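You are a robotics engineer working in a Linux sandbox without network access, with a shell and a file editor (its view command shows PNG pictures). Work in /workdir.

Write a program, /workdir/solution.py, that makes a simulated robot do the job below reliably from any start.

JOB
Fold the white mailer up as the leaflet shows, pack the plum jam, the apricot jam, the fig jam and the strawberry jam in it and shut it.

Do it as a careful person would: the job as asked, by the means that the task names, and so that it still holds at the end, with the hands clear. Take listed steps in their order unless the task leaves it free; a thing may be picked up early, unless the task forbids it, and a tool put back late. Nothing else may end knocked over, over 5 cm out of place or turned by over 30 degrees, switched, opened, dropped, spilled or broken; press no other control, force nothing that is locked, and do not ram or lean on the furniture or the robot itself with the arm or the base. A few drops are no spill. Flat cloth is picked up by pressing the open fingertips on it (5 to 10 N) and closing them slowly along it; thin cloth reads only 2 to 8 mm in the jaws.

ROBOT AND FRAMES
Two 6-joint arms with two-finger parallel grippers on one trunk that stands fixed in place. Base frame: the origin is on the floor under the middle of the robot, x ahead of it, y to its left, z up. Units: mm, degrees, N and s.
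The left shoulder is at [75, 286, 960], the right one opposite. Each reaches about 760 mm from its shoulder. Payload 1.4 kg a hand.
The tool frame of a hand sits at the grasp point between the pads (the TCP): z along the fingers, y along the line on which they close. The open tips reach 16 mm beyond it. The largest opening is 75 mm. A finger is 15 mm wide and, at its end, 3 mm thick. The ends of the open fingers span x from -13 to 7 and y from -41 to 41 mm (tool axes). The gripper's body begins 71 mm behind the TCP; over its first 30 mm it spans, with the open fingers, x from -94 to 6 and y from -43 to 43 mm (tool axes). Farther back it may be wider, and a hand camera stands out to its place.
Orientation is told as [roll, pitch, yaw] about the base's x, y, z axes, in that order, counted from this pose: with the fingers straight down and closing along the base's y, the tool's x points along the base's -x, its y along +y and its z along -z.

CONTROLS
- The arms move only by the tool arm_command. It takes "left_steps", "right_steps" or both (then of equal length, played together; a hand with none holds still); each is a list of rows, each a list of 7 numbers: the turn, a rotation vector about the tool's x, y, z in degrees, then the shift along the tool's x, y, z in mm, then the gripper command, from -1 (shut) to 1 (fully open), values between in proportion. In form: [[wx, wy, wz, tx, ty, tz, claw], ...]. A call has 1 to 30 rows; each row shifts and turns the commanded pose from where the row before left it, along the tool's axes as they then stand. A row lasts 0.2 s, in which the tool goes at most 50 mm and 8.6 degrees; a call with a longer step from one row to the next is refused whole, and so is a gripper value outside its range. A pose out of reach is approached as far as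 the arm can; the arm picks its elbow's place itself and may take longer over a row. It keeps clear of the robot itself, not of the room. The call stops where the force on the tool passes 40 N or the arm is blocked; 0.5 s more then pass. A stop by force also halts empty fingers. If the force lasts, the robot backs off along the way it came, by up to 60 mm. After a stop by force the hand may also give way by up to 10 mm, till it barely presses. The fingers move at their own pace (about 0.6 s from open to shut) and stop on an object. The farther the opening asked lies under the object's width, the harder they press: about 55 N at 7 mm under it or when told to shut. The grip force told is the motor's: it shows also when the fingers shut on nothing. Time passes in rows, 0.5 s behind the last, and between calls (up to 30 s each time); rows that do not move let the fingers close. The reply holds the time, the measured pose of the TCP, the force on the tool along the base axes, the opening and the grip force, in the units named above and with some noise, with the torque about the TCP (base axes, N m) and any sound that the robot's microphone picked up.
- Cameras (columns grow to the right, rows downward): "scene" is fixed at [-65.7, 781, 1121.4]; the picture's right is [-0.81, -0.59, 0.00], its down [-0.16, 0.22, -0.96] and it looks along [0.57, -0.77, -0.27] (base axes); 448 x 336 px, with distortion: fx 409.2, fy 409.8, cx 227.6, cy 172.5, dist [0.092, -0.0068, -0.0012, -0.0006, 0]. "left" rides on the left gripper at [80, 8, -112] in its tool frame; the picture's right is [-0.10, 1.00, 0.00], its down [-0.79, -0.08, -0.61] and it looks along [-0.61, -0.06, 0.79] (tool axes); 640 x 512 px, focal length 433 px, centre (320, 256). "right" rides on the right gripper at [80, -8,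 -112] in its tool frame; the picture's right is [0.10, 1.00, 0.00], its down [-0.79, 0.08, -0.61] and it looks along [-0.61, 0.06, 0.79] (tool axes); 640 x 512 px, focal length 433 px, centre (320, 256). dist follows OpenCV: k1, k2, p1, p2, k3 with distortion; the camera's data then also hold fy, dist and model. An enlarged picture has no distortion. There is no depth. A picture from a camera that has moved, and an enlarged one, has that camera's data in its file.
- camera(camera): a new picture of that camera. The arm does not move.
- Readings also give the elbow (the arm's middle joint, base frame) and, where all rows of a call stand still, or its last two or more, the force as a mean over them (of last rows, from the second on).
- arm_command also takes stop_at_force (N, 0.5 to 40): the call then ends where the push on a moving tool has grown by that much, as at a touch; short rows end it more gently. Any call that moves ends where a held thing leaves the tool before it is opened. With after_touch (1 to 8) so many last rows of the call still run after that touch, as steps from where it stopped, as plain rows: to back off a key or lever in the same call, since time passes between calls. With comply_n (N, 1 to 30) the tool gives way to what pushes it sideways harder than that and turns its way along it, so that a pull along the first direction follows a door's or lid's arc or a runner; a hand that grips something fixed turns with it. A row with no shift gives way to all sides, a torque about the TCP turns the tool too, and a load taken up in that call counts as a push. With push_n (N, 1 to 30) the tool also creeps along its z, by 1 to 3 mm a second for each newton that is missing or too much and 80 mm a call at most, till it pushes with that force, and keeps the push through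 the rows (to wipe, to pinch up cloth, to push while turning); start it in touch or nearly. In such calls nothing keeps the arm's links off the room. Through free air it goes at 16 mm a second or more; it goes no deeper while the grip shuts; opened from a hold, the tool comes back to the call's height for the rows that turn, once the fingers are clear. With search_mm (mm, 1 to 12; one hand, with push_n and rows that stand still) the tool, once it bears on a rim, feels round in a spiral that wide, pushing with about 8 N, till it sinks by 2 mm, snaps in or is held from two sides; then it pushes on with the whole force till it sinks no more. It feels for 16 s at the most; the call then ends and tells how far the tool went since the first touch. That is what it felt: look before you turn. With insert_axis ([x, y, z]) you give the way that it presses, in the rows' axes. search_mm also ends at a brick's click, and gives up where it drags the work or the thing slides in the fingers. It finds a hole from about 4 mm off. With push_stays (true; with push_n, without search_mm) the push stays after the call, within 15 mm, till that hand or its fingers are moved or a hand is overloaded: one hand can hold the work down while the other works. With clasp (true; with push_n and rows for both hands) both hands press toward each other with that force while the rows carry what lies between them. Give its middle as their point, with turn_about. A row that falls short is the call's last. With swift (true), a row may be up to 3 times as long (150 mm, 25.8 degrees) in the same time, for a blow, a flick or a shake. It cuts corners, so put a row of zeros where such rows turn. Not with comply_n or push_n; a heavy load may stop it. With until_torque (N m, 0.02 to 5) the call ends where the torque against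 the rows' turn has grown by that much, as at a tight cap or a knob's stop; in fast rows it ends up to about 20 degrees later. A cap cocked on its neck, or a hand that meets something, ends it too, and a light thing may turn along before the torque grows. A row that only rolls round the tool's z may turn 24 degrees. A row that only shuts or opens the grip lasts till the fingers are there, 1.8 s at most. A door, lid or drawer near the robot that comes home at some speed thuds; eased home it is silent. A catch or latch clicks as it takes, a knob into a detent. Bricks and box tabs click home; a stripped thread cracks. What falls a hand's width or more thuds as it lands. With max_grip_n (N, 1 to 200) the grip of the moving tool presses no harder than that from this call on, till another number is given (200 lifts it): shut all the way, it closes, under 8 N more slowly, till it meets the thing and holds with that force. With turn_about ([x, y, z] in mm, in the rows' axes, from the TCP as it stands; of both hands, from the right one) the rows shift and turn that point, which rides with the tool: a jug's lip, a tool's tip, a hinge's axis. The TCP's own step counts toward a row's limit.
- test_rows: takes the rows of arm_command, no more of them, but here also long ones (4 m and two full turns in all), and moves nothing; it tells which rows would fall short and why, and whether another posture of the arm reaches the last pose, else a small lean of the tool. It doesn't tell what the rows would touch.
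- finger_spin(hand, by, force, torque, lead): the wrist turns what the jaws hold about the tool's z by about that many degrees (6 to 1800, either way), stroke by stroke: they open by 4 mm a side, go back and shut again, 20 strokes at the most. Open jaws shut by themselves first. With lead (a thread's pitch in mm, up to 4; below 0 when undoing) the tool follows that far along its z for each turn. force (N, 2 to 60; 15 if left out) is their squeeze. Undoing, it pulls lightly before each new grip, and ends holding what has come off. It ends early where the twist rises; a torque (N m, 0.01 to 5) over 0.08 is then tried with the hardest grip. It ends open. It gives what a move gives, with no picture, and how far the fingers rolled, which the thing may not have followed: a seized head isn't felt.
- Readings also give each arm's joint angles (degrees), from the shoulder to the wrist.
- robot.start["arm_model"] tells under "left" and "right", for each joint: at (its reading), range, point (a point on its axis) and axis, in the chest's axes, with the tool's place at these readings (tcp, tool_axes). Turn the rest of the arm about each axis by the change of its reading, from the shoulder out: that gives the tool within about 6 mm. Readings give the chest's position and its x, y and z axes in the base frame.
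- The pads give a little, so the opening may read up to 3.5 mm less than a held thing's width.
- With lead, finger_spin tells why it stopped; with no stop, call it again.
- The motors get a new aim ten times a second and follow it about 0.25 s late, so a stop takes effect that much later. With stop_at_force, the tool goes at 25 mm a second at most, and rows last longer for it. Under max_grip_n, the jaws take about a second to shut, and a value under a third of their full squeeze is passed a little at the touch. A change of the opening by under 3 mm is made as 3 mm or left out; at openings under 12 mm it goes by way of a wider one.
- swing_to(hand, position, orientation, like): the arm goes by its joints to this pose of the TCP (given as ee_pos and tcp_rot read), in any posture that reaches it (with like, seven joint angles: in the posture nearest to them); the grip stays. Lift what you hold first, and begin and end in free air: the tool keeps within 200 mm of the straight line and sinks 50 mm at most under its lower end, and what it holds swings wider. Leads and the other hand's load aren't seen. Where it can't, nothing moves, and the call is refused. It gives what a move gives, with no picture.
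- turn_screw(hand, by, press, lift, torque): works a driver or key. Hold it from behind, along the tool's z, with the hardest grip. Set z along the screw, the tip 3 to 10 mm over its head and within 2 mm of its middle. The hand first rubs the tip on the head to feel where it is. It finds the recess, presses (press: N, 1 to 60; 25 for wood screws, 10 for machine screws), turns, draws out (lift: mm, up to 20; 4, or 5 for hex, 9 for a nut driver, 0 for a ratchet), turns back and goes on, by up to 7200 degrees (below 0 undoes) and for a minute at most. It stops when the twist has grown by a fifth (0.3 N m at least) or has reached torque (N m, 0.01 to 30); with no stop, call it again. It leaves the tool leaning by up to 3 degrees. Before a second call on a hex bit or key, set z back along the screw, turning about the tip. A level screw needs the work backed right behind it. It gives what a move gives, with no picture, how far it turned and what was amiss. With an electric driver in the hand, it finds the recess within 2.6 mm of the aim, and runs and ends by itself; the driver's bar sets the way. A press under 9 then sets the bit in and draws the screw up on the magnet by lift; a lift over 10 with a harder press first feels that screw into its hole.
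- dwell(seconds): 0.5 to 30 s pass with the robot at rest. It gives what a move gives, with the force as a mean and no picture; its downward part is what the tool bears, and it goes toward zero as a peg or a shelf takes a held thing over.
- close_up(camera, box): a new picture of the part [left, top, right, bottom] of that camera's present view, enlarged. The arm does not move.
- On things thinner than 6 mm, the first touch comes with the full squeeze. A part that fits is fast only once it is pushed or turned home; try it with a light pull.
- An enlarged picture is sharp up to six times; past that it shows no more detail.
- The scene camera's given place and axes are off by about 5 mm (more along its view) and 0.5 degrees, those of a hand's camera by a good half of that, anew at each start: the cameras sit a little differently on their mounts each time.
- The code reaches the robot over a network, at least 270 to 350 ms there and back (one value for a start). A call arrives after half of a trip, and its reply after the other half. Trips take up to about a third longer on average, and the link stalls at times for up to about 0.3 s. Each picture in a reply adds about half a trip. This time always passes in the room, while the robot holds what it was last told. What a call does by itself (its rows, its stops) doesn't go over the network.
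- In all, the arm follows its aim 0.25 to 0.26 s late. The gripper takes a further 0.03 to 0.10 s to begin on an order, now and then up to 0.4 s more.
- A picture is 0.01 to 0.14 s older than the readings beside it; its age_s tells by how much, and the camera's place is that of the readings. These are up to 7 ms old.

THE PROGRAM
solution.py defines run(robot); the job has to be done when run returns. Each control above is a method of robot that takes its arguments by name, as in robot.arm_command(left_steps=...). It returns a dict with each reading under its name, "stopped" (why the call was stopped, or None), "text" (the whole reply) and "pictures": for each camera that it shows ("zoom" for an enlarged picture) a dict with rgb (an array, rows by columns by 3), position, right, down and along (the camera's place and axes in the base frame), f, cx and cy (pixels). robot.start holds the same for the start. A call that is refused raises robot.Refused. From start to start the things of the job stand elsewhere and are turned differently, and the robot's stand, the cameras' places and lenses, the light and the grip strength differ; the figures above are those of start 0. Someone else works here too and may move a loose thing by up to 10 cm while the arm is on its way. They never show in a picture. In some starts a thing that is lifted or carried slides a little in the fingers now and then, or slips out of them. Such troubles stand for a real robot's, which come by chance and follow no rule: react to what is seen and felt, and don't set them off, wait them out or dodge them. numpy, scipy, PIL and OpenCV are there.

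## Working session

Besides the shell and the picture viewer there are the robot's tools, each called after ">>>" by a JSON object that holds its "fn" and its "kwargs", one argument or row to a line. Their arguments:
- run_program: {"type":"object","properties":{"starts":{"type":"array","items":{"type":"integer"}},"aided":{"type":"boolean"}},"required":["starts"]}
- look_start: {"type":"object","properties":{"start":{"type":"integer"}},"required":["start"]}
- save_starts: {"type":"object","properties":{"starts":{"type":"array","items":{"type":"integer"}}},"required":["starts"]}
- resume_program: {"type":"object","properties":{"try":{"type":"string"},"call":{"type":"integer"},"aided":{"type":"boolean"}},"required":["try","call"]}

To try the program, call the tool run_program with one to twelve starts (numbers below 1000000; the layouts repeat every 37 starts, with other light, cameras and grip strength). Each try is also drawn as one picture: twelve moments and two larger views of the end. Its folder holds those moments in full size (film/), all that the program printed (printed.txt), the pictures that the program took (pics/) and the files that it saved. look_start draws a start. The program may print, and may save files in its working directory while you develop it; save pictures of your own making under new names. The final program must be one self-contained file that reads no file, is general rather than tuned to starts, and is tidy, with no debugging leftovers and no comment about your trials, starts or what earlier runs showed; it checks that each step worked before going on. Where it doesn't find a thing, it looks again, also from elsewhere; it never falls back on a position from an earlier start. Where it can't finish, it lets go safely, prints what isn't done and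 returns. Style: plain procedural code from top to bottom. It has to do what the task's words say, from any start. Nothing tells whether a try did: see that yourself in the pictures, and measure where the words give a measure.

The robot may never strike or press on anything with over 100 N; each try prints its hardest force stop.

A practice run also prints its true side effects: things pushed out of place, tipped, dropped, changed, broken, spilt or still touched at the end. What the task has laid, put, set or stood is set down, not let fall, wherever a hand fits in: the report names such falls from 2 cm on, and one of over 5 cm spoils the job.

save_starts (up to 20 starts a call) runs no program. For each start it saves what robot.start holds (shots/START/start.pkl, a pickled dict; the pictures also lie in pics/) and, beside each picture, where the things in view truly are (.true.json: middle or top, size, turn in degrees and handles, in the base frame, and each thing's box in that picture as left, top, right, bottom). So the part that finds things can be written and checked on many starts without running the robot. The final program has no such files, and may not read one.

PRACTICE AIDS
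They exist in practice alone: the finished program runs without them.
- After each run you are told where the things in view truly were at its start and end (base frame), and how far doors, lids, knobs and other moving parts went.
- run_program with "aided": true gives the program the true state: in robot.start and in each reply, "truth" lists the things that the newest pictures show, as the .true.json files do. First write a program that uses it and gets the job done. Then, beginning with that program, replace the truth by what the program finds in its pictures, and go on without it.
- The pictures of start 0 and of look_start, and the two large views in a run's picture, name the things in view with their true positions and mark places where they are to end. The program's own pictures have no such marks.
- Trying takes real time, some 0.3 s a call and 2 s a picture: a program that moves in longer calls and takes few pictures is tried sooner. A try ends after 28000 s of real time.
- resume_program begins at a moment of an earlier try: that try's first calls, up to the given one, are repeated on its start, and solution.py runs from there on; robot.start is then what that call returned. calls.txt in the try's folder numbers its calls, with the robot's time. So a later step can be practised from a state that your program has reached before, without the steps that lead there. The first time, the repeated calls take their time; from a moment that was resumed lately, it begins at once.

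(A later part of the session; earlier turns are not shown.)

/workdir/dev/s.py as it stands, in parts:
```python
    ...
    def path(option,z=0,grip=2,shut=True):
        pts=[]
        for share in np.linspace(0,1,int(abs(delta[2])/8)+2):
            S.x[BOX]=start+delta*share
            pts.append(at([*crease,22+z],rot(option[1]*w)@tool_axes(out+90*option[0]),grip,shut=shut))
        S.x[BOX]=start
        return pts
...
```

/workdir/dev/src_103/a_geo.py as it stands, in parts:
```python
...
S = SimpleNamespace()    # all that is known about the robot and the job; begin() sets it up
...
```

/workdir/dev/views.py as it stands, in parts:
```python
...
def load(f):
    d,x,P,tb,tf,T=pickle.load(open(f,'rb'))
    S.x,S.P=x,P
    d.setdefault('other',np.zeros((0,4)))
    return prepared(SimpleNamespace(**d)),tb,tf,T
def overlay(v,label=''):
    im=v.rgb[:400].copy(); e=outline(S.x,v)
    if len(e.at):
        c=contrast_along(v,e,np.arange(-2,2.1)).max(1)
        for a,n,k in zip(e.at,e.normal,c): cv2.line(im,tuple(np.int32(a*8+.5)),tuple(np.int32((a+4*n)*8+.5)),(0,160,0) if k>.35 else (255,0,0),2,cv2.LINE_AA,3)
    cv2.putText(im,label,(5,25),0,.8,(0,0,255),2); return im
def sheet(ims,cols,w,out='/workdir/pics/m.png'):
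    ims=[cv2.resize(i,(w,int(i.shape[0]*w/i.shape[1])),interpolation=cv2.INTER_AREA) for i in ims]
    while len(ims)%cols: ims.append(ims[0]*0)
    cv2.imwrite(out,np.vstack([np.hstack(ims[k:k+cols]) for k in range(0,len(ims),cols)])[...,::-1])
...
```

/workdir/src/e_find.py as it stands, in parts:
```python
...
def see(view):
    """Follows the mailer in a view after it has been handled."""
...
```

View /workdir/runs/103_start231/film.png

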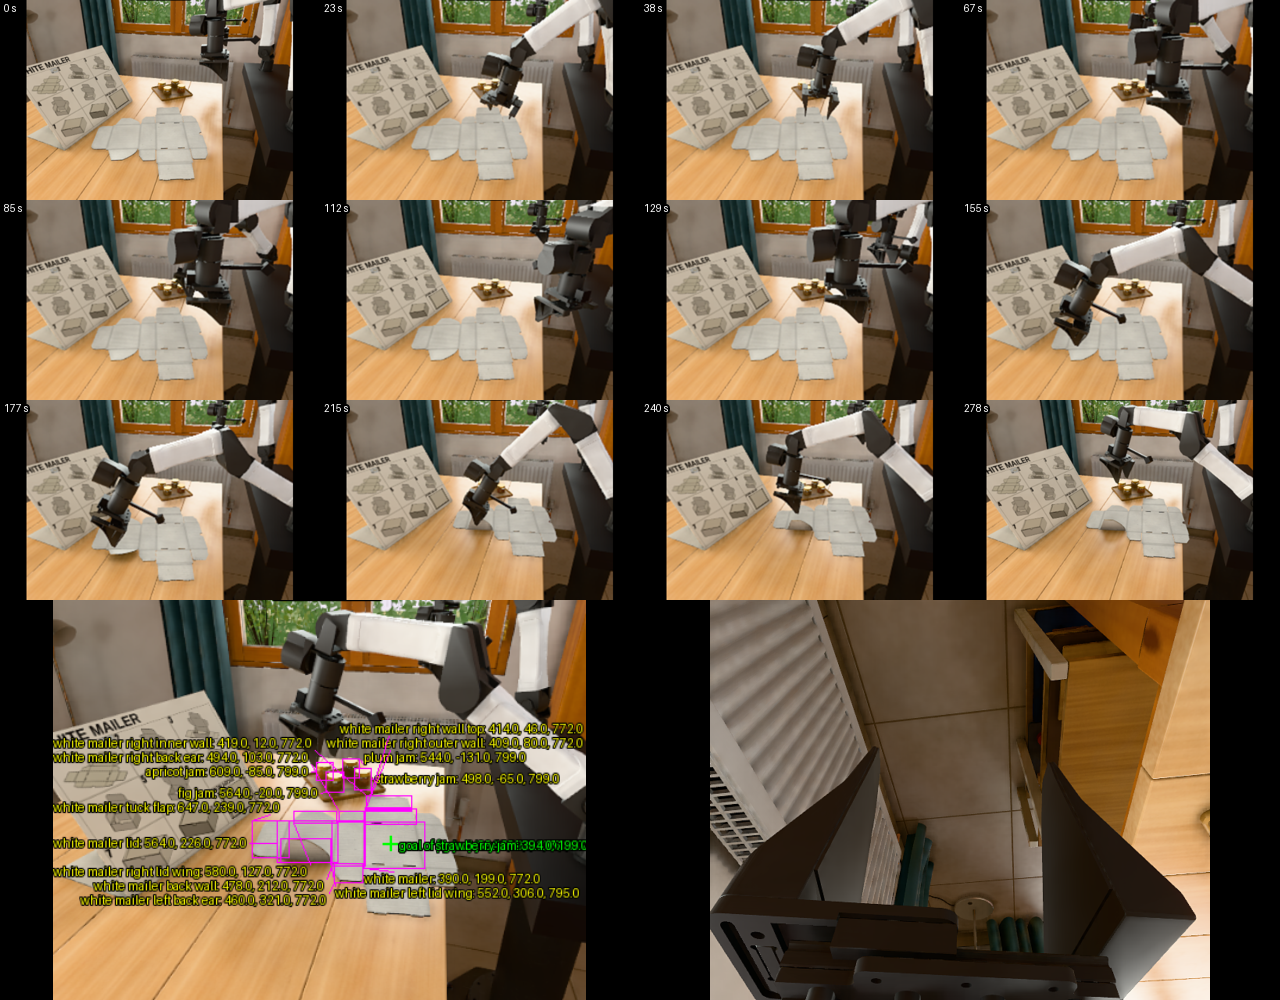

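```bash
cd /workdir && sed -n 50,103p runs/103_start231/calls.txt | awk '{printf "%s %s %s | ", $1,$2,$4} END{print ""}'; ls runs/103_start231/pics | grep png | tail -14 | tr '\n' ' '; cat dev/mk.sh; ls dev; python3 - <<'EOF'
from PIL import Image
import glob
fs=sorted(glob.glob('/workdir/runs/103_start231/pics/*_left.png'))[-9:]
W=Image.new('RGB',(3*426,3*341))
for k,f in enumerate(fs): W.paste(Image.open(f).resize((426,341)),((k%3)*426,(k//3)*341))
W.save('/tmp/m231.png'); print(fs)
EOF
```

```text
50 132.1 camera | 51 136.8 arm_command | 52 137.1 camera | 53 140.5 arm_command | 54 140.9 camera | 55 144.2 arm_command | 56 144.6 camera | 57 150.1 arm_command | 58 154.6 arm_command | 59 154.9 camera | 60 158.3 arm_command | 61 160.0 arm_command | 62 161.4 arm_command | 63 163.5 arm_command | 64 166.8 arm_command | 65 171.3 arm_command | 66 176.8 arm_command | 67 177.2 camera | 68 179.9 arm_command | 69 180.3 camera | 70 186.8 arm_command | 71 190.0 arm_command | 72 191.5 arm_command | 73 195.6 arm_command | 74 200.3 arm_command | 75 200.6 camera | 76 203.2 arm_command | 77 204.2 swing_to | 78 204.6 camera | 79 207.3 arm_command | 80 209.5 arm_command | 81 215.0 arm_command | 82 218.1 arm_command | 83 218.4 camera | 84 221.7 arm_command | 85 222.0 camera | 86 226.6 arm_command | 87 231.2 arm_command | 88 235.5 arm_command | 89 235.9 camera | 90 240.5 arm_command | 91 240.8 camera | 92 245.4 arm_command | 93 249.9 arm_command | 94 254.2 arm_command | 95 254.6 camera | 96 258.9 arm_command | 97 259.3 camera | 98 263.8 arm_command | 99 267.5 arm_command | 100 269.4 arm_command | 101 275.7 arm_command | 102 276.8 arm_command | 103 277.9 arm_command | 
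068_right.png 070_right.png 073_right.png 077_left.png 087_left.png 089_left.png 097_left.png 100_left.png 106_left.png 108_left.png 113_left.png 116_left.png 121_left.png 123_left.png #!/bin/bash
cd /workdir; cat src/[a-y]_*.py dev/h.py "$@" > solution.py; python3 -m py_compile solution.py
base.py
bf.py
bf2.py
bw.sh
cal1.py
cal2.py
cal3.py
card.py
comp.py
dry.py
e1.py
e10.py
e11.py
e2.py
e3.py
e4.py
e5.py
e6.py
e7.py
e8.py
e9.py
edges.py
fl.py
fl2.py
fl3.py
ftest.py
g.sh
h.py
j.py
j2.py
jdata.py
jev2.py
jev3.py
jev4.py
jev5.py
jeval.py
jtest.py
jz.py
kin.py
kinfit.py
l.sh
last.sh
lay.py
layouts.py
lj.py
lj0.py
lj1.py
lj2.py
lt.sh
map.py
mk.sh
mont.py
off.py
ov.py
p27.py
p27b.py
r.py
rect.py
roll.sh
s.py
s_old.py
src_079
src_081
src_093
src_098
src_102
src_103
src_old
src_v2
su.py
t1.py
t2.py
t3.py
t4.py
t5.py
top.py
vfit.py
views.py
vis0.py
vtest.py
wrap.py
x.py
['/workdir/runs/103_start231/pics/089_left.png', '/workdir/runs/103_start231/pics/097_left.png', '/workdir/runs/103_start231/pics/100_left.png', '/workdir/runs/103_start231/pics/106_left.png', '/workdir/runs/103_start231/pics/108_left.png', '/workdir/runs/103_start231/pics/113_left.png', '/workdir/runs/103_start231/pics/116_left.png', '/workdir/runs/103_start231/pics/121_left.png', '/workdir/runs/103_start231/pics/123_left.png']
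```

View /tmp/m231.png

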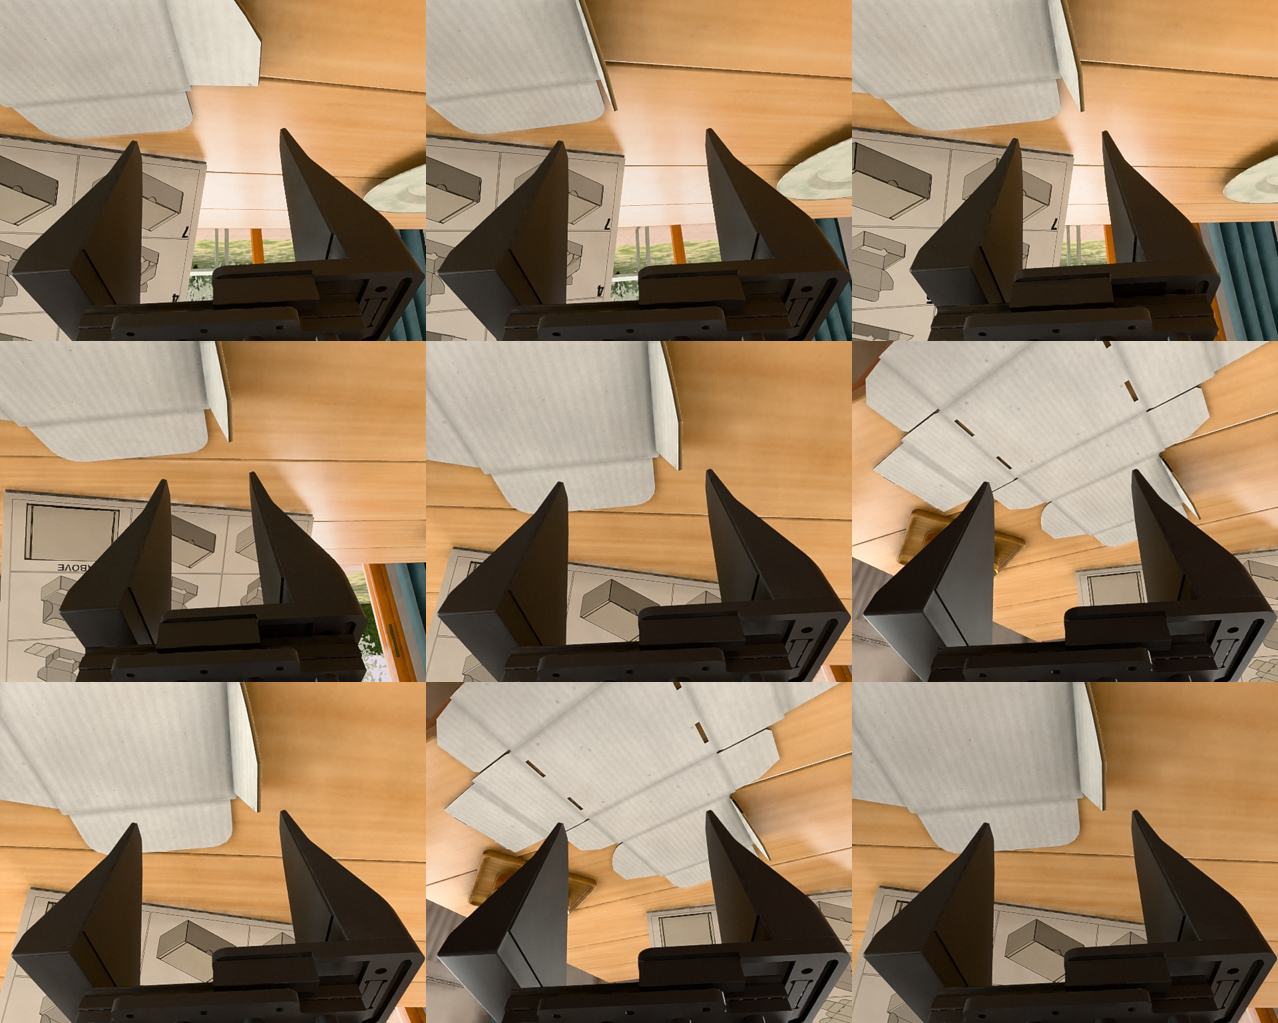

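```bash
cd /workdir && dev/mk.sh
```

```text
(no output)
```

>>> {"fn": "run_program", "kwargs": {
  "starts": [231,232,227],
  "aided": true
}}

```text
start 231: the program ran to its end; ended at 1285 s after 471 calls; force stops 0; side effects: none; picture: runs/104_start231/film.png
truly, at the start (base frame, mm): white mailer middle [473.0, 316.0, 771.0], turned -74.0 degrees; plum jam middle [544.0, -131.0, 799.0], turned 47.0 degrees; white mailer inside top [477.0, 317.0, 773.0], turned -74.0 degrees; apricot jam middle [609.0, -85.0, 799.0], turned 23.0 degrees; fig jam middle [564.0, -20.0, 799.0], turned 47.0 degrees; strawberry jam middle [498.0, -65.0, 799.0], turned 23.0 degrees; white mailer right front ear middle [420.0, 185.0, 771.0], turned to -0.0 degrees (shut 90.0, open 0.0); white mailer front wall middle [388.0, 291.0, 771.0], turned to 0.0 degrees (shut 90.0, open 0.0); white mailer right outer wall middle [507.0, 201.0, 771.0], turned to -0.0 degrees (shut 90.0, open 0.0); white mailer right wall top middle [517.0, 167.0, 771.0], turned to -0.0 degrees (shut 90.0, open 0.0); white mailer left front ear middle [358.0, 397.0, 771.0], turned to -0.0 degrees (shut 90.0, open 0.0); white mailer right inner wall middle [526.0, 134.0, 771.0], turned to 0.0 degrees (shut 90.0, open 0.0); white mailer left outer wall middle [439.0, 431.0, 771.0], turned to -0.0 degrees (shut 90.0, open 0.0); white mailer right back ear middle [588.0, 235.0, 771.0], turned to -0.0 degrees (shut 90.0, open 0.0); white mailer back wall middle [559.0, 341.0, 771.0], turned to -0.0 degrees (shut 90.0, open 0.0); white mailer left wall top middle [430.0, 464.0, 771.0], turned to -0.0 degrees (shut 90.0, open 0.0)
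truly, at the end (base frame, mm): white mailer middle [420.0, 89.0, 771.0], turned -40.0 degrees; plum jam middle [544.0, -131.0, 799.0], turned 47.0 degrees; white mailer inside top [423.0, 92.0, 773.0], turned -40.0 degrees; apricot jam middle [609.0, -85.0, 799.0], turned 23.0 degrees; strawberry jam middle [498.0, -65.0, 799.0], turned 23.0 degrees; white mailer right lid wing middle [551.0, 119.0, 870.0], turned to 82.9 degrees (shut 90.0, open 0.0); white mailer tuck flap middle [531.0, 219.0, 889.0], turned to 67.2 degrees (shut 90.0, open 0.0); white mailer lid middle [493.0, 174.0, 848.0], turned to -75.4 degrees (shut 90.0, open 0.0); white mailer right wall top middle [485.0, 34.0, 835.0], turned to 82.3 degrees (shut 90.0, open 0.0); white mailer right back ear middle [506.0, 58.0, 802.0], turned to 89.5 degrees (shut 90.0, open 0.0); white mailer back wall middle [458.0, 133.0, 803.0], turned to 89.3 degrees (shut 90.0, open 0.0); white mailer right inner wall middle [482.0, 36.0, 804.0], turned to 97.0 degrees (shut 90.0, open 0.0); white mailer left lid wing middle [431.0, 221.0, 871.0], turned to 87.4 degrees (shut 90.0, open 0.0); white mailer right outer wall middle [488.0, 31.0, 803.0], turned to 89.6 degrees (shut 90.0, open 0.0); white mailer right front ear middle [464.0, 9.0, 802.0], turned to 89.5 degrees (shut 90.0, open 0.0); white mailer front wall middle [383.0, 45.0, 803.0], turned to 89.7 degrees (shut 90.0, open 0.0)
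truly, parts that move: white mailer right front ear turns from 90 (shut) to 0 (open) degrees: -0 at the start, -63.9 to 166.9 on the way, 89.5 at the end; white mailer front wall turns from 90 (shut) to 0 (open) degrees: 0 at the start, 0 to 159.3 on the way, 89.7 at the end; white mailer right outer wall turns from 90 (shut) to 0 (open) degrees: -0 at the start, -0.1 to 90.5 on the way, 89.6 at the end; white mailer right wall top turns from 90 (shut) to 0 (open) degrees: -0 at the start, -0.4 to 90.2 on the way, 82.3 at the end; white mailer left front ear turns from 90 (shut) to 0 (open) degrees: -0 at the start, -63.9 to 167.8 on the way, 89.5 at the end; white mailer right inner wall turns from 90 (shut) to 0 (open) degrees: 0 at the start, 0 to 129.5 on the way, 97 at the end; white mailer left outer wall turns from 90 (shut) to 0 (open) degrees: -0 at the start, -0.1 to 90 on the way, 89.6 at the end; white mailer right back ear turns from 90 (shut) to 0 (open) degrees: -0 at the start, -76.1 to 172 on the way, 89.5 at the end
Stopped because a wing of the lid leans outward. Not done: folding the mailer up, packing the jars, shutting the lid.

start 232: the program ran to its end; ended at 1416 s after 544 calls; force stops 0; side effects: none; picture: runs/104_start232/film.png
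truly, at the start (base frame, mm): white mailer middle [404.0, 279.0, 771.0], turned -82.0 degrees; plum jam middle [421.0, -201.0, 799.0], turned -4.0 degrees; white mailer inside top [408.0, 280.0, 773.0], turned -82.0 degrees; apricot jam middle [498.0, -223.0, 799.0], turned -28.0 degrees; fig jam middle [520.0, -146.0, 799.0], turned -4.0 degrees; strawberry jam middle [444.0, -124.0, 799.0], turned -28.0 degrees; white mailer right front ear middle [333.0, 157.0, 771.0], turned to -0.0 degrees (shut 90.0, open 0.0); white mailer front wall middle [316.0, 266.0, 771.0], turned to 0.0 degrees (shut 90.0, open 0.0); white mailer right outer wall middle [421.0, 160.0, 771.0], turned to -0.0 degrees (shut 90.0, open 0.0); white mailer right wall top middle [426.0, 126.0, 771.0], turned to 0.0 degrees (shut 90.0, open 0.0); white mailer right inner wall middle [431.0, 92.0, 771.0], turned to 0.0 degrees (shut 90.0, open 0.0); white mailer left front ear middle [301.0, 376.0, 771.0], turned to -0.0 degrees (shut 90.0, open 0.0); white mailer right back ear middle [506.0, 183.0, 771.0], turned to -0.0 degrees (shut 90.0, open 0.0); white mailer back wall middle [492.0, 292.0, 771.0], turned to -0.0 degrees (shut 90.0, open 0.0); white mailer left outer wall middle [386.0, 398.0, 771.0], turned to -0.0 degrees (shut 90.0, open 0.0); white mailer left wall top middle [381.0, 432.0, 771.0], turned to 0.0 degrees (shut 90.0, open 0.0)
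truly, at the end (base frame, mm): white mailer left wall top middle [339.0, 165.0, 835.0], turned to 87.3 degrees (shut 90.0, open 0.0); white mailer left lid wing middle [346.0, 161.0, 809.0], turned to 89.1 degrees (shut 90.0, open 0.0); white mailer left inner wall middle [342.0, 162.0, 804.0], turned to 92.0 degrees (shut 90.0, open 0.0); white mailer left outer wall middle [336.0, 167.0, 803.0], turned to 89.6 degrees (shut 90.0, open 0.0); white mailer lid middle [406.0, 112.0, 832.0], turned to 91.5 degrees (shut 90.0, open 0.0); white mailer back wall middle [441.0, 156.0, 803.0], turned to 90.9 degrees (shut 90.0, open 0.0); white mailer tuck flap middle [371.0, 69.0, 802.0], turned to 88.1 degrees (shut 90.0, open 0.0); white mailer front wall middle [369.0, 66.0, 803.0], turned to 88.9 degrees (shut 90.0, open 0.0); white mailer right wall top middle [472.0, 58.0, 835.0], turned to 88.4 degrees (shut 90.0, open 0.0); white mailer right lid wing middle [466.0, 64.0, 809.0], turned to 90.1 degrees (shut 90.0, open 0.0); white mailer right inner wall middle [469.0, 61.0, 804.0], turned to 90.9 degrees (shut 90.0, open 0.0); white mailer right outer wall middle [475.0, 56.0, 803.0], turned to 89.5 degrees (shut 90.0, open 0.0); white mailer right front ear middle [429.0, -12.0, 801.0], turned to -66.7 degrees (shut 90.0, open 0.0); jam tray middle [471.0, -174.0, 776.0], turned -16.0 degrees
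truly, parts that move: white mailer right front ear turns from 90 (shut) to 0 (open) degrees: -0 at the start, -68.1 to 0.4 on the way, -66.7 at the end; white mailer front wall turns from 90 (shut) to 0 (open) degrees: 0 at the start, 0 to 156.9 on the way, 88.9 at the end; white mailer right outer wall turns from 90 (shut) to 0 (open) degrees: -0 at the start, -0.2 to 94.1 on the way, 89.5 at the end; white mailer right wall top turns from 90 (shut) to 0 (open) degrees: 0 at the start, -0.1 to 98.2 on the way, 88.4 at the end; white mailer right inner wall turns from 90 (shut) to 0 (open) degrees: 0 at the start, 0 to 110.4 on the way, 90.9 at the end; white mailer left front ear turns from 90 (shut) to 0 (open) degrees: -0 at the start, -56.2 to 165.2 on the way, 89.5 at the end; white mailer right back ear turns from 90 (shut) to 0 (open) degrees: -0 at the start, -76.9 to 172 on the way, 89.5 at the end; white mailer back wall turns from 90 (shut) to 0 (open) degrees: -0 at the start, -0.1 to 160.9 on the way, 90.9 at the end

start 227: the program ran to its end; ended at 1245 s after 460 calls; force stops 0; side effects: none; picture: runs/104_start227/film.png
truly, at the start (base frame, mm): white mailer middle [453.0, 264.0, 771.0], turned -88.0 degrees; plum jam middle [400.0, -58.0, 799.0], turned -105.0 degrees; white mailer inside top [457.0, 264.0, 773.0], turned -88.0 degrees; apricot jam middle [364.0, -130.0, 799.0], turned -129.0 degrees; fig jam middle [436.0, -166.0, 799.0], turned -105.0 degrees; strawberry jam middle [472.0, -94.0, 799.0], turned -129.0 degrees; white mailer front wall middle [364.0, 260.0, 771.0], turned to 0.0 degrees (shut 90.0, open 0.0); white mailer right front ear middle [370.0, 150.0, 771.0], turned to -0.0 degrees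 (shut 90.0, open 0.0); white mailer left front ear middle [361.0, 370.0, 771.0], turned to -0.0 degrees (shut 90.0, open 0.0); white mailer right outer wall middle [458.0, 144.0, 771.0], turned to -0.0 degrees (shut 90.0, open 0.0); white mailer right wall top middle [459.0, 109.0, 771.0], turned to 0.0 degrees (shut 90.0, open 0.0); white mailer right inner wall middle [461.0, 75.0, 771.0], turned to 0.0 degrees (shut 90.0, open 0.0); white mailer left outer wall middle [448.0, 384.0, 771.0], turned to -0.0 degrees (shut 90.0, open 0.0); white mailer back wall middle [542.0, 267.0, 771.0], turned to -0.0 degrees (shut 90.0, open 0.0); white mailer right back ear middle [545.0, 157.0, 771.0], turned to -0.0 degrees (shut 90.0, open 0.0); white mailer left wall top middle [447.0, 418.0, 771.0], turned to 0.0 degrees (shut 90.0, open 0.0)
truly, at the end (base frame, mm): white mailer left wall top middle [356.0, 174.0, 835.0], turned to 89.1 degrees (shut 90.0, open 0.0); white mailer left lid wing middle [363.0, 170.0, 809.0], turned to 89.1 degrees (shut 90.0, open 0.0); white mailer lid middle [423.0, 122.0, 832.0], turned to 91.5 degrees (shut 90.0, open 0.0); white mailer left outer wall middle [353.0, 176.0, 803.0], turned to 89.6 degrees (shut 90.0, open 0.0); white mailer back wall middle [458.0, 166.0, 803.0], turned to 90.9 degrees (shut 90.0, open 0.0); white mailer tuck flap middle [388.0, 78.0, 802.0], turned to 88.1 degrees (shut 90.0, open 0.0); white mailer front wall middle [386.0, 76.0, 803.0], turned to 89.3 degrees (shut 90.0, open 0.0); white mailer right wall top middle [489.0, 68.0, 835.0], turned to 86.4 degrees (shut 90.0, open 0.0); white mailer right inner wall middle [486.0, 70.0, 804.0], turned to 92.9 degrees (shut 90.0, open 0.0); white mailer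 right outer wall middle [492.0, 66.0, 803.0], turned to 89.6 degrees (shut 90.0, open 0.0); jam tray middle [418.0, -112.0, 776.0], turned -117.0 degrees
truly, parts that move: white mailer front wall turns from 90 (shut) to 0 (open) degrees: 0 at the start, 0 to 158.6 on the way, 89.3 at the end; white mailer right front ear turns from 90 (shut) to 0 (open) degrees: -0 at the start, -62.3 to 166.6 on the way, 89.5 at the end; white mailer left front ear turns from 90 (shut) to 0 (open) degrees: -0 at the start, -62.3 to 165.5 on the way, 89.5 at the end; white mailer right outer wall turns from 90 (shut) to 0 (open) degrees: -0 at the start, -0.1 to 90.4 on the way, 89.6 at the end; white mailer right wall top turns from 90 (shut) to 0 (open) degrees: 0 at the start, -1.4 to 89.6 on the way, 86.4 at the end; white mailer right inner wall turns from 90 (shut) to 0 (open) degrees: 0 at the start, 0 to 115.4 on the way, 92.9 at the end; white mailer left outer wall turns from 90 (shut) to 0 (open) degrees: -0 at the start, -0.2 to 90.4 on the way, 89.6 at the end; white mailer back wall turns from 90 (shut) to 0 (open) degrees: -0 at the start, -0.2 to 161.1 on the way, 90.9 at the end
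```

```bash
cd /workdir && cat src/*.py > solution.py; grep -v '^  \.' runs/104_start231/log.txt | cut -c1-230 | sed -n 1,75p
```

```text
  located 7 [448.4 313.5  17.9]  B[473. 316.  16.]
  fit 9 l [0.92]  moved [-4. -0. -2.] off [-26.  -2.   1.]
  fit 11 l [0.93]  moved [-3. -2. -2.] off [-26.  -1.   1.]
  fit 13 l [0.9]  moved [ 0.  0. -1.] off [-24.  -2.   1.]
  fit 15 l [0.95]  moved [0. 0. 0.] off [-25.  -2.   1.]
  fit 17 l [0.63]  moved [1. 1. 1.] off [-25.  -2.   1.]
  fit 19 l [0.96]  moved [0. 0. 1.] off [-25.  -2.   0.]
  fit 21 l [1.0]  moved [-2.  2. -1.] off [-25.  -2.   0.]
  fit 23 l [0.89]  moved [ 1. -1.  1.] off [-23.  -2.   0.]
  fit 27 r [0.91]  moved [-23.  -1.  -5.] off [-24.   8.   2.]
  fit 29 r [0.96]  moved [-3. -0. -3.] off [-24.   9.   2.]
  fit 31 r [0.91]  moved [1. 1. 1.] off [-24.  10.   2.]
  fit 33 r [0.92]  moved [0. 0. 0.] off [-24.  11.   2.]
  fit 35 r [0.89]  moved [ 1. -1. -0.] off [-24.  10.   2.]
  fit 37 r [0.94]  moved [-0.  2.  0.] off [-24.  10.   2.]
  edge in 42 l 256.0
  edge in 44 l 254.0
  edge in 48 r 268.0
  edge in 50 r 0.0
  edge 268.0
== 50 t134 find_jars [449. 325.  18.]
  lying 52 0.33 [ 591.  -66.  796. -160.]
  lids 52 [480. -57.] [ 527. -120.] [588. -73.] true [ 544. -131.  799.] [609. -85. 799.] [564. -20. 799.] [498. -65. 799.]
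  lids 54 [584. -75.] [ 523. -120.] true [ 544. -131.  799.] [609. -85. 799.] [564. -20. 799.] [498. -65. 799.]
  lying 56 0.36 [ 532. -115.  794. -174.]
  lids 56 [542.  -9.] [481. -56.] [589. -71.] [ 528. -118.] true [ 544. -131.  799.] [609. -85. 799.] [564. -20. 799.] [498. -65. 799.]
== 56 t146 fold_up [449. 325.  18.]
== 56 t146 lift_flap l 12 [-1, -30] wL 0 [449. 325.  18.]
  fit 59 l [0.95]  moved [-4. -3. -2.] off [-23.  13.   1.]
  fit 66 l [0.96]  moved [-2.  2. -1.] off [-22.  14.   1.] wL=26~1/26
== 66 t178 fold_flap l 12 [-1, -30] wL [451. 329.  17.]
  fit 68 l [0.98]  moved [ 2. -3.  1.] off [-23.  17.   1.]
  fit 76 l [0.97]  moved [  1. -12.  -2.] off [-19.  11.   1.] wL=89~1/89
== 76 t205 drag [350 195  12] [452. 335.  20.]
  fit 79 l [1.0]  moved [ 3. -0.  1.] off [-21.  10.   1.]
  fit 84 l [0.99]  moved [ 3. -2.  1.] off [-18.   7.   2.]
== 84 t223 press_flap l 13 [-1, -15] wL [348. 196.  12.]
  fit 86 l [0.95]  moved [-1.  1.  0.] off [-16.   5.   3.]
  fit 90 l [1.0]  moved [-0. -1. -1.] off [-16.   5.   2.] wL=95~1/95
== 90 t241 lift_flap l 13 [1, 20] wR 0 [350. 195.  13.]
  fit 92 l [0.93]  moved [-4.  3.  0.] off [-13.   1.   2.]
  fit 99 l [0.96]  moved [-2. -3.  1.] off [-13.   0.   2.] wR=28~2/27
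== 99 t265 drag [335 195  12] [353. 190.  14.]
  fit 101 l [0.98]  moved [-2. -3. -1.] off [-13.   5.   2.]
  fit 106 l [1.0]  moved [ 3. -1. -0.] off [-14.   7.   2.]
== 106 t282 fold_flap l 13 [1, 10] wR [334. 193.  13.]
  fit 108 l [0.97]  moved [-3.  6. -1.] off [-10.   0.   2.]
  fit 113 l [0.23, 0.6, 0.57]  moved [-33.   6.  -3.] off [22. -5.  3.] wR=77~1/75
== 113 t306 drag [350 195  12] [368. 184.  15.]
  fit 115 l [0.17, 0.91]  moved [ 33. -14.   0.] off [-14.   3.   2.]
   !! UPSET 115 the mailer has been moved in ['raise_flap', 'until', 'stroke', 'placed_for', 'drag', 'approach']
== 115 t312 recover [332. 192.  14.]
  fit 118 l [0.93]  moved [ 6. -4. -1.] off [-21.   6.   1.]
== 118 t320 press_flap l 13 [1, 5] wR [325. 195.  13.]
  fit 120 l [0.97]  moved [-9.  3.  0.] off [-11.   5.   1.]
  fit 124 l [0.16, 0.58, 0.58]  moved [-38.  -6.  -1.] off [25. -1.  2.] wR=86~1/83
== 124 t340 drag [370 200   8] [366. 193.  19.]
  fit 126 l [0.0, 0.7]  moved [ 58. -20.   1.] off [-39.   5.   0.]
   !! UPSET 126 the mailer has been moved in ['raise_flap', 'until', 'stroke', 'placed_for', 'drag', 'approach']
== 126 t346 recover [302. 199.  17.]
  fit 129 l [0.89]  moved [-17.   6.  -0.] off [-21.   5.   1.]
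== 129 t355 drag [370 200   8] [320. 199.  18.]
  fit 131 l [1.0]  moved [-3. -1.  1.] off [-17.   5.   2.]
  fit 136 l [0.94]  moved [-5.  1. -0.] off [-14.   8.   2.]
== 136 t371 lift_flap l 14 [-1, 0] iL 1 [375. 199.   8.]
  fit 138 l [1.0]  moved [ 5. -3. -1.] off [-18.  11.   2.]
  fit 146 l [1.0]  moved [ 3.  4. -2.] off [-22.  11.   2.] iL=22~1/21
== 146 t396 lift_flap l 13 [1, 15] iR 0 [367. 198.   8.]
  fit 148 l [0.96]  moved [-3.  6.  1.] off [-19.   6.   2.]
  fit 155 l [0.92]  moved [ 2. -0.  0.] off [-20.   2.   2.] iR=22~1/20
== 155 t422 drag [360 185  62] [370. 193.   8.]
  fit 157 l [0.95]  moved [-5. -2.  1.] off [-15.   4.   2.]
  fit 162 l [1.0]  moved [-2. -0.  0.] off [-17.  10.   2.]
== 162 t442 lift_flap l 14 [-1, 0] tuck 0 [360. 187.  62.]
  fit 164 l [0.84]  moved [-0.  2.  1.] off [-16.  10.   2.]
```

```bash
cd /workdir && grep -v '^  \.' runs/104_start231/log.txt | cut -c1-260 | tail -62
```

```text
  fit 239 r [0.86]  moved [-5.  1.  1.] off [-21.  12.   1.] feL=-40~15/-36
  fit 242 l [0.98]  moved [-2. -1.  0.] off [-13.  11.   2.] front=89~2/80WRONG feL=-40~15/-34
  fit 256 l [0.9]  moved [ 5. -2.  1.] off [-18.  10.   2.] front=80~0/80 back=81~1/82 lid=-75~1/-76 feL=-40~15/-35 beL=-37~1/-37 wL=68~1/69 beR=-39~1/-40?
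== 256 t716 close_side right 0 [374. 201.  16.]
== 256 t716 drag [375 195  -8] [374. 201.  16.]
  fit 258 l [0.9]  moved [ 4. -1. -0.] off [-22.  10.   2.] feL=-40~15/-35
  fit 263 l [0.78]  moved [-1. -2.  0.] off [-20.   9.   1.] feL=-40~15/-35
== 263 t735 hold_down l 14 [(0, 62), 90, -90, 25] [377. 196.  -8.]
  fit 266 l [0.9]  moved [-0.  1. -0.] off [-19.   7.   2.] feL=-37~2/-35
== 267 t750 fold_ear r 14 [-1, 0, 0, 44] [378. 194.  -7.]
  fit 270 r [0.77]  moved [ 1.  3. -0.] off [-22.   8.   2.]
  fit 277 r [0.76]  moved [ 0.  1. -1.] off [-22.   7.   2.] feR=99~3/92WRONG
== 277 t778 fold_ear r 12 [-1, -15, 10, 44] [376. 191.  -7.]
  fit 279 r [0.79]  moved [-3. -0.  2.] off [-20.   8.   2.] feR=100~2/92?
  fit 286 r [0.8]  moved [-10.  -2.   1.] off [-21.   8.   2.] beR=106~9/94
  fit 288 r [0.85]  moved [ 0. -3. -0.] off [-20.  10.   2.] beR=98~1/94?
== 288 t807 roll_over r 12 40 [382. 194.  -5.]
  fit 290 r [0.64]  moved [-0.  4.  1.] off [-20.   7.   2.]
== 296 t832 latch right [382. 191.  -5.]
   !! 312 heard: click, click
  fit 323 l [0.98]  moved [ 1. -0. -0.] off [-20.   9.   2.] oR=90~30/90?
  fit 327 l [0.95]  moved [-0.  1.  0.] off [-19.   8.   2.] oR=91~1/90
== 327 t903 close_side left 0 [381. 191.  -6.]
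== 327 t903 grip_wall r 13 46 [381. 191.  -6.]
  fit 331 r [0.47, 0.47, 0.47]  moved [ 1. -4.  2.] off [-19.  12.   1.]
== 333 t925 fold_ear l 14 [1, 5, 0, 44] [381. 195.  -7.]
  fit 335 l [0.76]  moved [ 6.  2. -2.] off [-23.  11.   3.]
  fit 342 l [0.87]  moved [ 2. -1. -2.] off [-24.  11.   2.] feL=96~1/92
== 342 t947 fold_ear l 12 [1, 15, 0, 44] [375. 195.  -5.]
  fit 344 l [0.87]  moved [-5. -2. -1.] off [-18.  12.   2.]
  fit 351 l [0.9]  moved [-2.  3. -2.] off [-18.  12.   2.] beL=98~1/171?
== 351 t970 roll_over l 14 25 [382. 194.  -5.]
  fit 353 l [0.73]  moved [ 1. -1.  0.] off [-19.  13.   1.]
== 361 t998 latch left [381. 196.  -6.]
   !! 392 heard: click, click
  fit 402 r [0.61]  moved [ 2. -4. -0.] off [-18.  13.   2.] oL=90~30/90?
  fit 405 r [0.91]  moved [ 2.  3. -2.] off [-21.  10.   2.] oL=93~1/90?
  fit 409 l [0.86]  moved [-2.  1.  0.] off [-19.   8.   2.] tuck=72~7/68? wL=73~8/69? wR=83~1/82?
  fit 411 l [0.84]  moved [ 1.  2. -0.] off [-20.   6.   2.] tuck=72~7/68? wL=72~2/69?
== 411 t1115 square_wing 1 0 [379. 192.  -6.]
== 411 t1115 drag [400 100  52] [379. 192.  -6.]
  fit 414 l [0.82]  moved [ 1. -4.  0.] off [-21.  11.   2.] tuck=72~7/68?
  fit 419 l [0.78]  moved [ 3. -1. -0.] off [-20.   8.   2.] tuck=72~7/68?
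  fit 424 r [0.96]  moved [-6.  0. -2.] off [-18.  11.   1.] tuck=68~3/67
  fit 430 r [0.83]  moved [-2. -5. -2.] off [-16.  12.   2.] tuck=68~2/67 wL=88~1/88
== 430 t1172 square_wing -1 0 [398. 106.  52.]
  fit 432 r [0.59, 0.53, 0.31]  moved [-1.  1. -0.] off [-15.  12.   2.]
  fit 437 r [0.4, 0.62]  moved [-2.  4. -1.] off [-14.  12.   2.] wR=83~1/83
== 437 t1191 square_wing -1 1 [403. 105.  52.]
  fit 439 r [0.63]  moved [-0. -0. -0.] off [-14.  11.   2.]
  fit 444 r [0.69]  moved [-0.  6. -1.] off [-14.  11.   2.] wR=83~1/83
== 444 t1208 square_wing -1 2 [407. 101.  52.]
  fit 446 r [0.59, 0.47, 0.36]  moved [ 0.  0. -0.] off [-14.  11.   2.]
  fit 451 r [0.7]  moved [-1.  6. -1.] off [-14.  12.   2.] wR=83~1/83
== 451 t1225 square_wing -1 3 [413.  98.  52.]
== 451 t1225 drag [400 100  52] [413.  98.  52.]
  fit 456 l [0.77]  moved [ 6.  0. -0.] off [-17.   9.   2.]
  fit 461 l [0.75]  moved [-0. -2.  0.] off [-18.   9.   2.]
  fit 466 r [0.68]  moved [-3.  4. -1.] off [-14.  10.   2.]
  fit 471 r [0.69]  moved [-1.  3. -1.] off [-15.  12.   2.] wR=84~1/83
   !! UNFINISHED 471 a wing of the lid leans outward
== end 471 1284.5 lid=-75 wL=87 tuck=67 wR=83 B[420.  89.  50.]
```

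```bash
cd /workdir && grep -v '^  \.' runs/104_start232/log.txt | cut -c1-260 | awk '/raise_front_wall/{p=1} p' | head -75
```

```text
== 206 t557 raise_front_wall 0 [354. 178.  65.]
== 206 t557 drag [390 160  22] [354. 178.  65.]
  fit 209 l [0.97]  moved [ 1. -1.  0.] off [-2. -2.  0.]
  fit 214 l [0.92]  moved [-0.  1. -1.] off [-1. -1. -0.]
== 214 t575 hold_down l 13 [(85, 50), -34, -64, 10] [390. 160.  23.]
  fit 216 l [0.94]  moved [-3.  1.  1.] off [ 2. -1. -0.]
  fit 221 r [0.99]  moved [ 2. -0.  1.] off [ 1. -1. -0.]
  fit 231 r [0.96]  moved [ 1. -2. -1.] off [-1. -1.  0.] front=93~0/93 feL=-40~15/-34 feR=-40~15/-34
== 231 t620 raise_back_wall 0 [390. 160.  23.]
== 231 t620 hold_down r 14 [(-23, -5), 0, 0, 30] [390. 160.  23.]
  fit 234 r [0.97]  moved [-2.  1.  1.] off [ 2. -0. -0.] feL=-40~15/-34 feR=-40~15/-34
  fit 237 l [0.97]  moved [-2. -1. -0.] off [ 4. -0. -0.] front=93~2/82WRONG feL=-40~15/-34 feR=-40~15/-34
  fit 251 l [0.9]  moved [ 2. -3.  0.] off [ 0. -1. -0.] front=81~0/80 back=80~1/82 lid=-74~1/-74 feL=-40~15/-34 beL=-38~1/-38 wL=69~1/70 feR=1~1/-34? beR=-38~15/-40?
== 251 t685 close_side right 0 [392. 163.  23.]
== 251 t685 drag [390 195   0] [392. 163.  23.]
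  fit 253 l [0.69]  moved [ 0.  1. -1.] off [ 0. -2. -0.] feL=-40~15/-34 feR=1~1/-34WRONG beR=-38~15/-40
  fit 258 l [0.78]  moved [-2. -2.  0.] off [ 3. -3. -1.] feL=-40~15/-34 feR=1~1/-34WRONG beR=-38~15/-40
== 258 t704 hold_down l 14 [(0, 62), 90, -90, 25] [392. 196.   0.]
  fit 261 l [0.94]  moved [ 2. -0. -0.] off [ 3. -2.  0.] feL=-40~15/-34 beR=-38~15/-40?
== 262 t719 fold_ear r 14 [-1, 0, 0, 44] [392. 197.   1.]
  fit 265 r [0.85]  moved [3. 1. 1.] off [ 0. -3. -0.] feL=-35~1/-34 feR=1~1/-34WRONG beR=-43~6/-40?
  fit 272 r [0.82]  moved [ 1. -0. -0.] off [-0. -2. -0.] feR=92~30/-26 beR=-45~4/-40?
  fit 274 r [0.88]  moved [-2. -2. -0.] off [ 1. -0.  0.] feR=177~1/-26WRONG beR=-40~1/-40?
== 274 t752 fold_ear r 12 [-1, -15, 0, 44] [391. 198.   1.]
  fit 276 r [0.69]  moved [-2.  3.  0.] off [ 2. -3.  0.]
  fit 283 r [0.72]  moved [-13.  -3.   0.] off [ 2. -5. -0.] beR=101~6/93
  fit 285 r [0.9]  moved [ 1. -4.  0.] off [ 1. -1. -0.] feR=177~2/-26WRONG beR=96~1/93?
== 285 t781 roll_over r 14 25 [396. 199.   4.]
  fit 287 r [0.87]  moved [2. 4. 1.] off [-0. -5. -0.]
== 293 t804 latch right [395. 195.   4.]
  fit 346 l [0.93]  moved [ 0.  2. -1.] off [-0. -1. -0.] oR=45~30/53? tR=37~20/58? iR=75~20/42
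  fit 349 l [0.8]  moved [-1. -2.  1.] off [ 1. -1. -1.] oR=53~2/53 tR=68~6/58 iR=34~6/42 feR=177~2/-38WRONG beR=97~2/87WRONG
== 349 t925 close_side right 1 [395. 194.   3.]
== 349 t925 hold_down l 14 [(0, 62), 90, -90, 25] [395. 194.   3.]
  fit 352 l [0.98]  moved [-0.  1. -0.] off [ 2. -2. -0.] tR=68~6/58? iR=34~6/42
== 353 t940 roll_over r 14 25 [396. 193.   4.]
  fit 356 r [0.86]  moved [4. 1. 2.] off [-0. -2. -1.] tR=67~4/58WRONG iR=33~5/42WRONG
== 360 t960 latch right [395. 193.   3.]
   !! 365 heard: click, click
  fit 375 l [0.94]  moved [ 1.  1. -1.] off [-1. -2.  0.] oR=90~30/90?
  fit 377 l [0.79]  moved [-1. -0. -0.] off [-1. -2.  0.] oR=92~1/90 feR=90~2/-60WRONG
== 377 t1005 close_side left 0 [394. 192.   3.]
== 377 t1005 grip_wall r 13 46 [394. 192.   3.]
  fit 381 r [0.66]  moved [-5.  2.  1.] off [ 3. -3.  0.]
== 383 t1024 fold_ear l 14 [1, 0, 0, 44] [398. 191.   3.]
  fit 385 l [0.71]  moved [ 6. -0. -1.] off [-2.  1. -0.]
  fit 392 l [0.71]  moved [-1.  2. -2.] off [-3.  1. -0.] feL=96~1/91
== 392 t1047 fold_ear l 13 [1, 10, 0, 44] [394. 190.   4.]
  fit 394 l [0.74]  moved [-4. -1. -0.] off [-0.  2. -0.]
  fit 401 l [0.75]  moved [ 1.  0. -2.] off [ 2.  2. -1.] beL=96~1/92
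== 401 t1070 roll_over l 14 25 [398. 191.   4.]
  fit 403 l [0.79]  moved [ 2. -1.  1.] off [ 0.  3. -1.]
== 409 t1094 latch left [396. 192.   4.]
   !! 416 heard: click, click
  fit 425 r [0.75]  moved [4. 0. 1.] off [ 1. -2. -0.] oL=90~30/90?
  fit 427 r [0.9]  moved [ 1. -2. -1.] off [-0. -1. -1.] oL=93~2/90?
  fit 431 l [0.7]  moved [2. 0. 0.] off [-2. -1. -0.] tuck=73~8/67? wL=73~8/70 wR=92~1/90?
  fit 433 l [0.6]  moved [-0.  3.  0.] off [-1. -4. -1.] tuck=71~5/67? wL=73~8/70?
  fit 436 l [0.52, 0.53, 0.51]  moved [-2. -2.  0.] off [ 2. -2. -0.] tuck=69~2/67? wL=71~0/70
== 436 t1166 square_wing 1 0 [393. 192.   6.]
== 436 t1166 drag [400 100  52] [393. 192.   6.]
  fit 438 l [0.69]  moved [ 2. -2. -1.] off [-1. -0. -0.]
  fit 443 l [0.72]  moved [ 2. -0. -1.] off [-1. -4.  0.]
  fit 448 r [1.0]  moved [-4.  0. -3.] off [ 0. -2. -0.]
  fit 454 r [0.88]  moved [-2. -4. -2.] off [ 0. -2. -0.] wL=89~1/89
== 454 t1218 pack [398. 104.  52.]
== 454 t1218 pack_jar 0 [398. 104.  52.]
  lid near [ 512.1 -151.9  820.2]
  carry ((22, 0),)
  fit 461 r [0.73]  moved [-3.  1.  2.] off [ 3.  0. -0.]
  lids 470 [389. 147.] true [ 421. -201.  799.] [ 498. -223.  799.] [391. 150. 796.] [ 444. -124.  799.]
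== 470 t1251 pack_jar 1 [401. 106.  52.]
  lid near [ 492.1 -228.1  819.5]
  carry ((26, 0),)
  fit 478 r [0.71]  moved [-1. -1.  2.] off [ 3.  1. -0.]
```

```bash
cd /workdir && cat dev/views.py; cat dev/vtest.py | head -60; cat dev/r.py dev/j.py | head -40
```

```text
"""montage of saved views: views.py cols width overlay files..."""
import sys,pickle,glob,os
exec(''.join(open(f).read() for f in sorted(glob.glob('/workdir/src/[a-y]_*.py'))))
def load(f):
    d,x,P,tb,tf,T=pickle.load(open(f,'rb'))
    S.x,S.P=x,P
    d.setdefault('other',np.zeros((0,4)))
    return prepared(SimpleNamespace(**d)),tb,tf,T
def overlay(v,label=''):
    im=v.rgb[:400].copy(); e=outline(S.x,v)
    if len(e.at):
        c=contrast_along(v,e,np.arange(-2,2.1)).max(1)
        for a,n,k in zip(e.at,e.normal,c): cv2.line(im,tuple(np.int32(a*8+.5)),tuple(np.int32((a+4*n)*8+.5)),(0,160,0) if k>.35 else (255,0,0),2,cv2.LINE_AA,3)
    cv2.putText(im,label,(5,25),0,.8,(0,0,255),2); return im
def sheet(ims,cols,w,out='/workdir/pics/m.png'):
    ims=[cv2.resize(i,(w,int(i.shape[0]*w/i.shape[1])),interpolation=cv2.INTER_AREA) for i in ims]
    while len(ims)%cols: ims.append(ims[0]*0)
    cv2.imwrite(out,np.vstack([np.hstack(ims[k:k+cols]) for k in range(0,len(ims),cols)])[...,::-1])
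if __name__=='__main__':
    ims=[]
    for f in sys.argv[3:]:
        v=load(f)[0]; im=v.rgb[:420].copy(); cv2.putText(im,os.path.basename(f)[:-4]+v.hand[0],(5,25),0,.9,(255,0,0),2); ims.append(im)
    sheet(ims,int(sys.argv[1]),int(sys.argv[2]))
import sys,time; sys.path.insert(0,'/workdir/dev')
from views import *
np.set_printoptions(precision=1,suppress=True,linewidth=200)
def nm(k): return k if isinstance(k,str) else ''.join(w[0] for w in k[0].split())+'.LR'[k[1]]
def tip(v):
    p,R=chain(v.hand,v.q+joint_error(S.x,v.hand,v.load,v.way))[:2]; o,A=box_frame(S.x); return (p+(TIP+50)*R[:,2]-o)@A
rng=np.random.default_rng(0); bad=[]; E=[]
for f in sys.argv[1:]:
    v,tb,tf,T=load(f); x0,P0=S.x.copy(),S.P.copy(); r0=fit_view(v); t0=tip(v); ref=S.x.copy()
    e=outline(S.x,v); cnt={n:int((e.panel==k).sum()) for k,n in enumerate(PANELS)}
    out=[]
    for trial in range(2):
        S.x,S.P=x0.copy(),P0.copy(); S.x[BOX]+=rng.normal(0,[7,7,2.5]); doubt(BOX,[7,7,2.5])
        big=[n for n in CREASES if cnt[n]>12 and (abs(ref[FOLD[n]])>10 or n in ('tuck','front',('wing',1),('wing',-1)))]
        for n in CREASES:
            if abs(ref[FOLD[n]])>5: expect(FOLD[n],ref[FOLD[n]]+rng.normal(0,3),4)
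        w=big[rng.integers(len(big))] if big else None
        if w: expect(FOLD[w],ref[FOLD[w]]+rng.uniform(-45,45),30)
        r=fit_view(v); d=tip(v)-t0; fe=fold(w)-ref[FOLD[w]] if w else 0; E.append((np.linalg.norm(d),abs(fe)))
        out.append(f'{r:.2f} {d} {nm(w) if w else ""} {fe:.0f}±{np.sqrt(S.P[FOLD[w],FOLD[w]]) if w else 0:.0f}')
        if np.linalg.norm(d)>3.5 or abs(fe)>5: bad.append(overlay(v,f[5:8]+f[-8:-4]+' '+(nm(w) if w else ''))); print(f[5:8],f[-8:-4],f'{r0:.2f}',out[-1])
E=np.array(E); print(len(E),'pos',np.percentile(E[:,0],[50,80,90,95]),'fold',np.percentile(E[:,1],[50,80,90,95]))
if bad: sheet(bad[:12],4,490)

import glob as _g
def auto_resume(robot):
    for f in sorted(_g.glob('/workdir/runs/*/cp_*.pkl'),reverse=True):
        if not f.split('/')[3][:3] in BATCHES: continue
        n=int(f.split('cp_')[1][:-4]) if f.split('cp_')[1][:-4].isdigit() else -1
        a,b=pickle.load(open(f,'rb')); r=a['reading']
        if abs(r.get('clock',0)-robot.start['clock'])<3 and all(np.allclose(r[h+'_ee_pos'],robot.start[h+'_ee_pos'],atol=1.0) for h in SIDE):
            vars(S).update(a); vars(D).update(b); S.robot=Spy(robot); say('resumed',f); return
    raise SystemExit('no checkpoint')
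def run(robot):
    auto_resume(robot)
    try: job()
    except Exception: say('   !! ERROR',traceback.format_exc()[-600:])
    say('== end',D.n,S.reading.get('clock'),tstate())
BATCHES=['093','097']
def job():
    S.fetching=np.zeros(2); S.free=SEATS[S.packed:]
    if fold('back')<20:
        S.jars=[]
        for k in range(6):
            views=find_jars()
            if len(S.jars)>=4: break
            try: stand_up(find_fallen_jar(views))
            except Upset: clear_hands()
    else:
        pack(); shut()
    clear_hands()
```

```bash
cd /workdir && ls runs | sed 's/_start.*//' | uniq -c | tail -30; du -sh runs; df -h /workdir | tail -1; nproc; free -g | head -2
```

```text
      1 075
      1 076
      1 077
      3 078
     12 079
     12 080
     10 081
      1 082
      1 083
      1 084
      1 085
      1 086
      1 087
      1 088
     12 089
      1 090
      1 091
      1 092
     12 093
      1 094
      1 095
      1 096
      8 097
      1 098
      1 099
      1 100
      1 101
     10 102
     12 103
      3 104
13G	runs
/dev/vda        252G   14G   68G  18% /
2
               total        used        free      shared  buff/cache   available
Mem:               3           0           3           0           0           3
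```

```bash
cd /workdir && cat > dev/vshow.py <<'EOF'
"""vshow.py cols width files... : overlay of the fit made from the saved prior"""
import sys; sys.path.insert(0,'/workdir/dev')
from views import *
ims=[]
for f in sys.argv[3:]:
    v,tb,tf,T=load(f); S.locked=set(); r=see(v)
    ims.append(overlay(v,f.split('/')[-2][-3:]+os.path.basename(f)[:-4]+v.hand[0]+' '+str(r)))
sheet(ims,int(sys.argv[1]),int(sys.argv[2]))
EOF
python3 dev/vshow.py 2 640 runs/104_start231/v{113,124}.pkl runs/104_start232/v{251,272,274,285}.pkl
```

```text
(no output)
```

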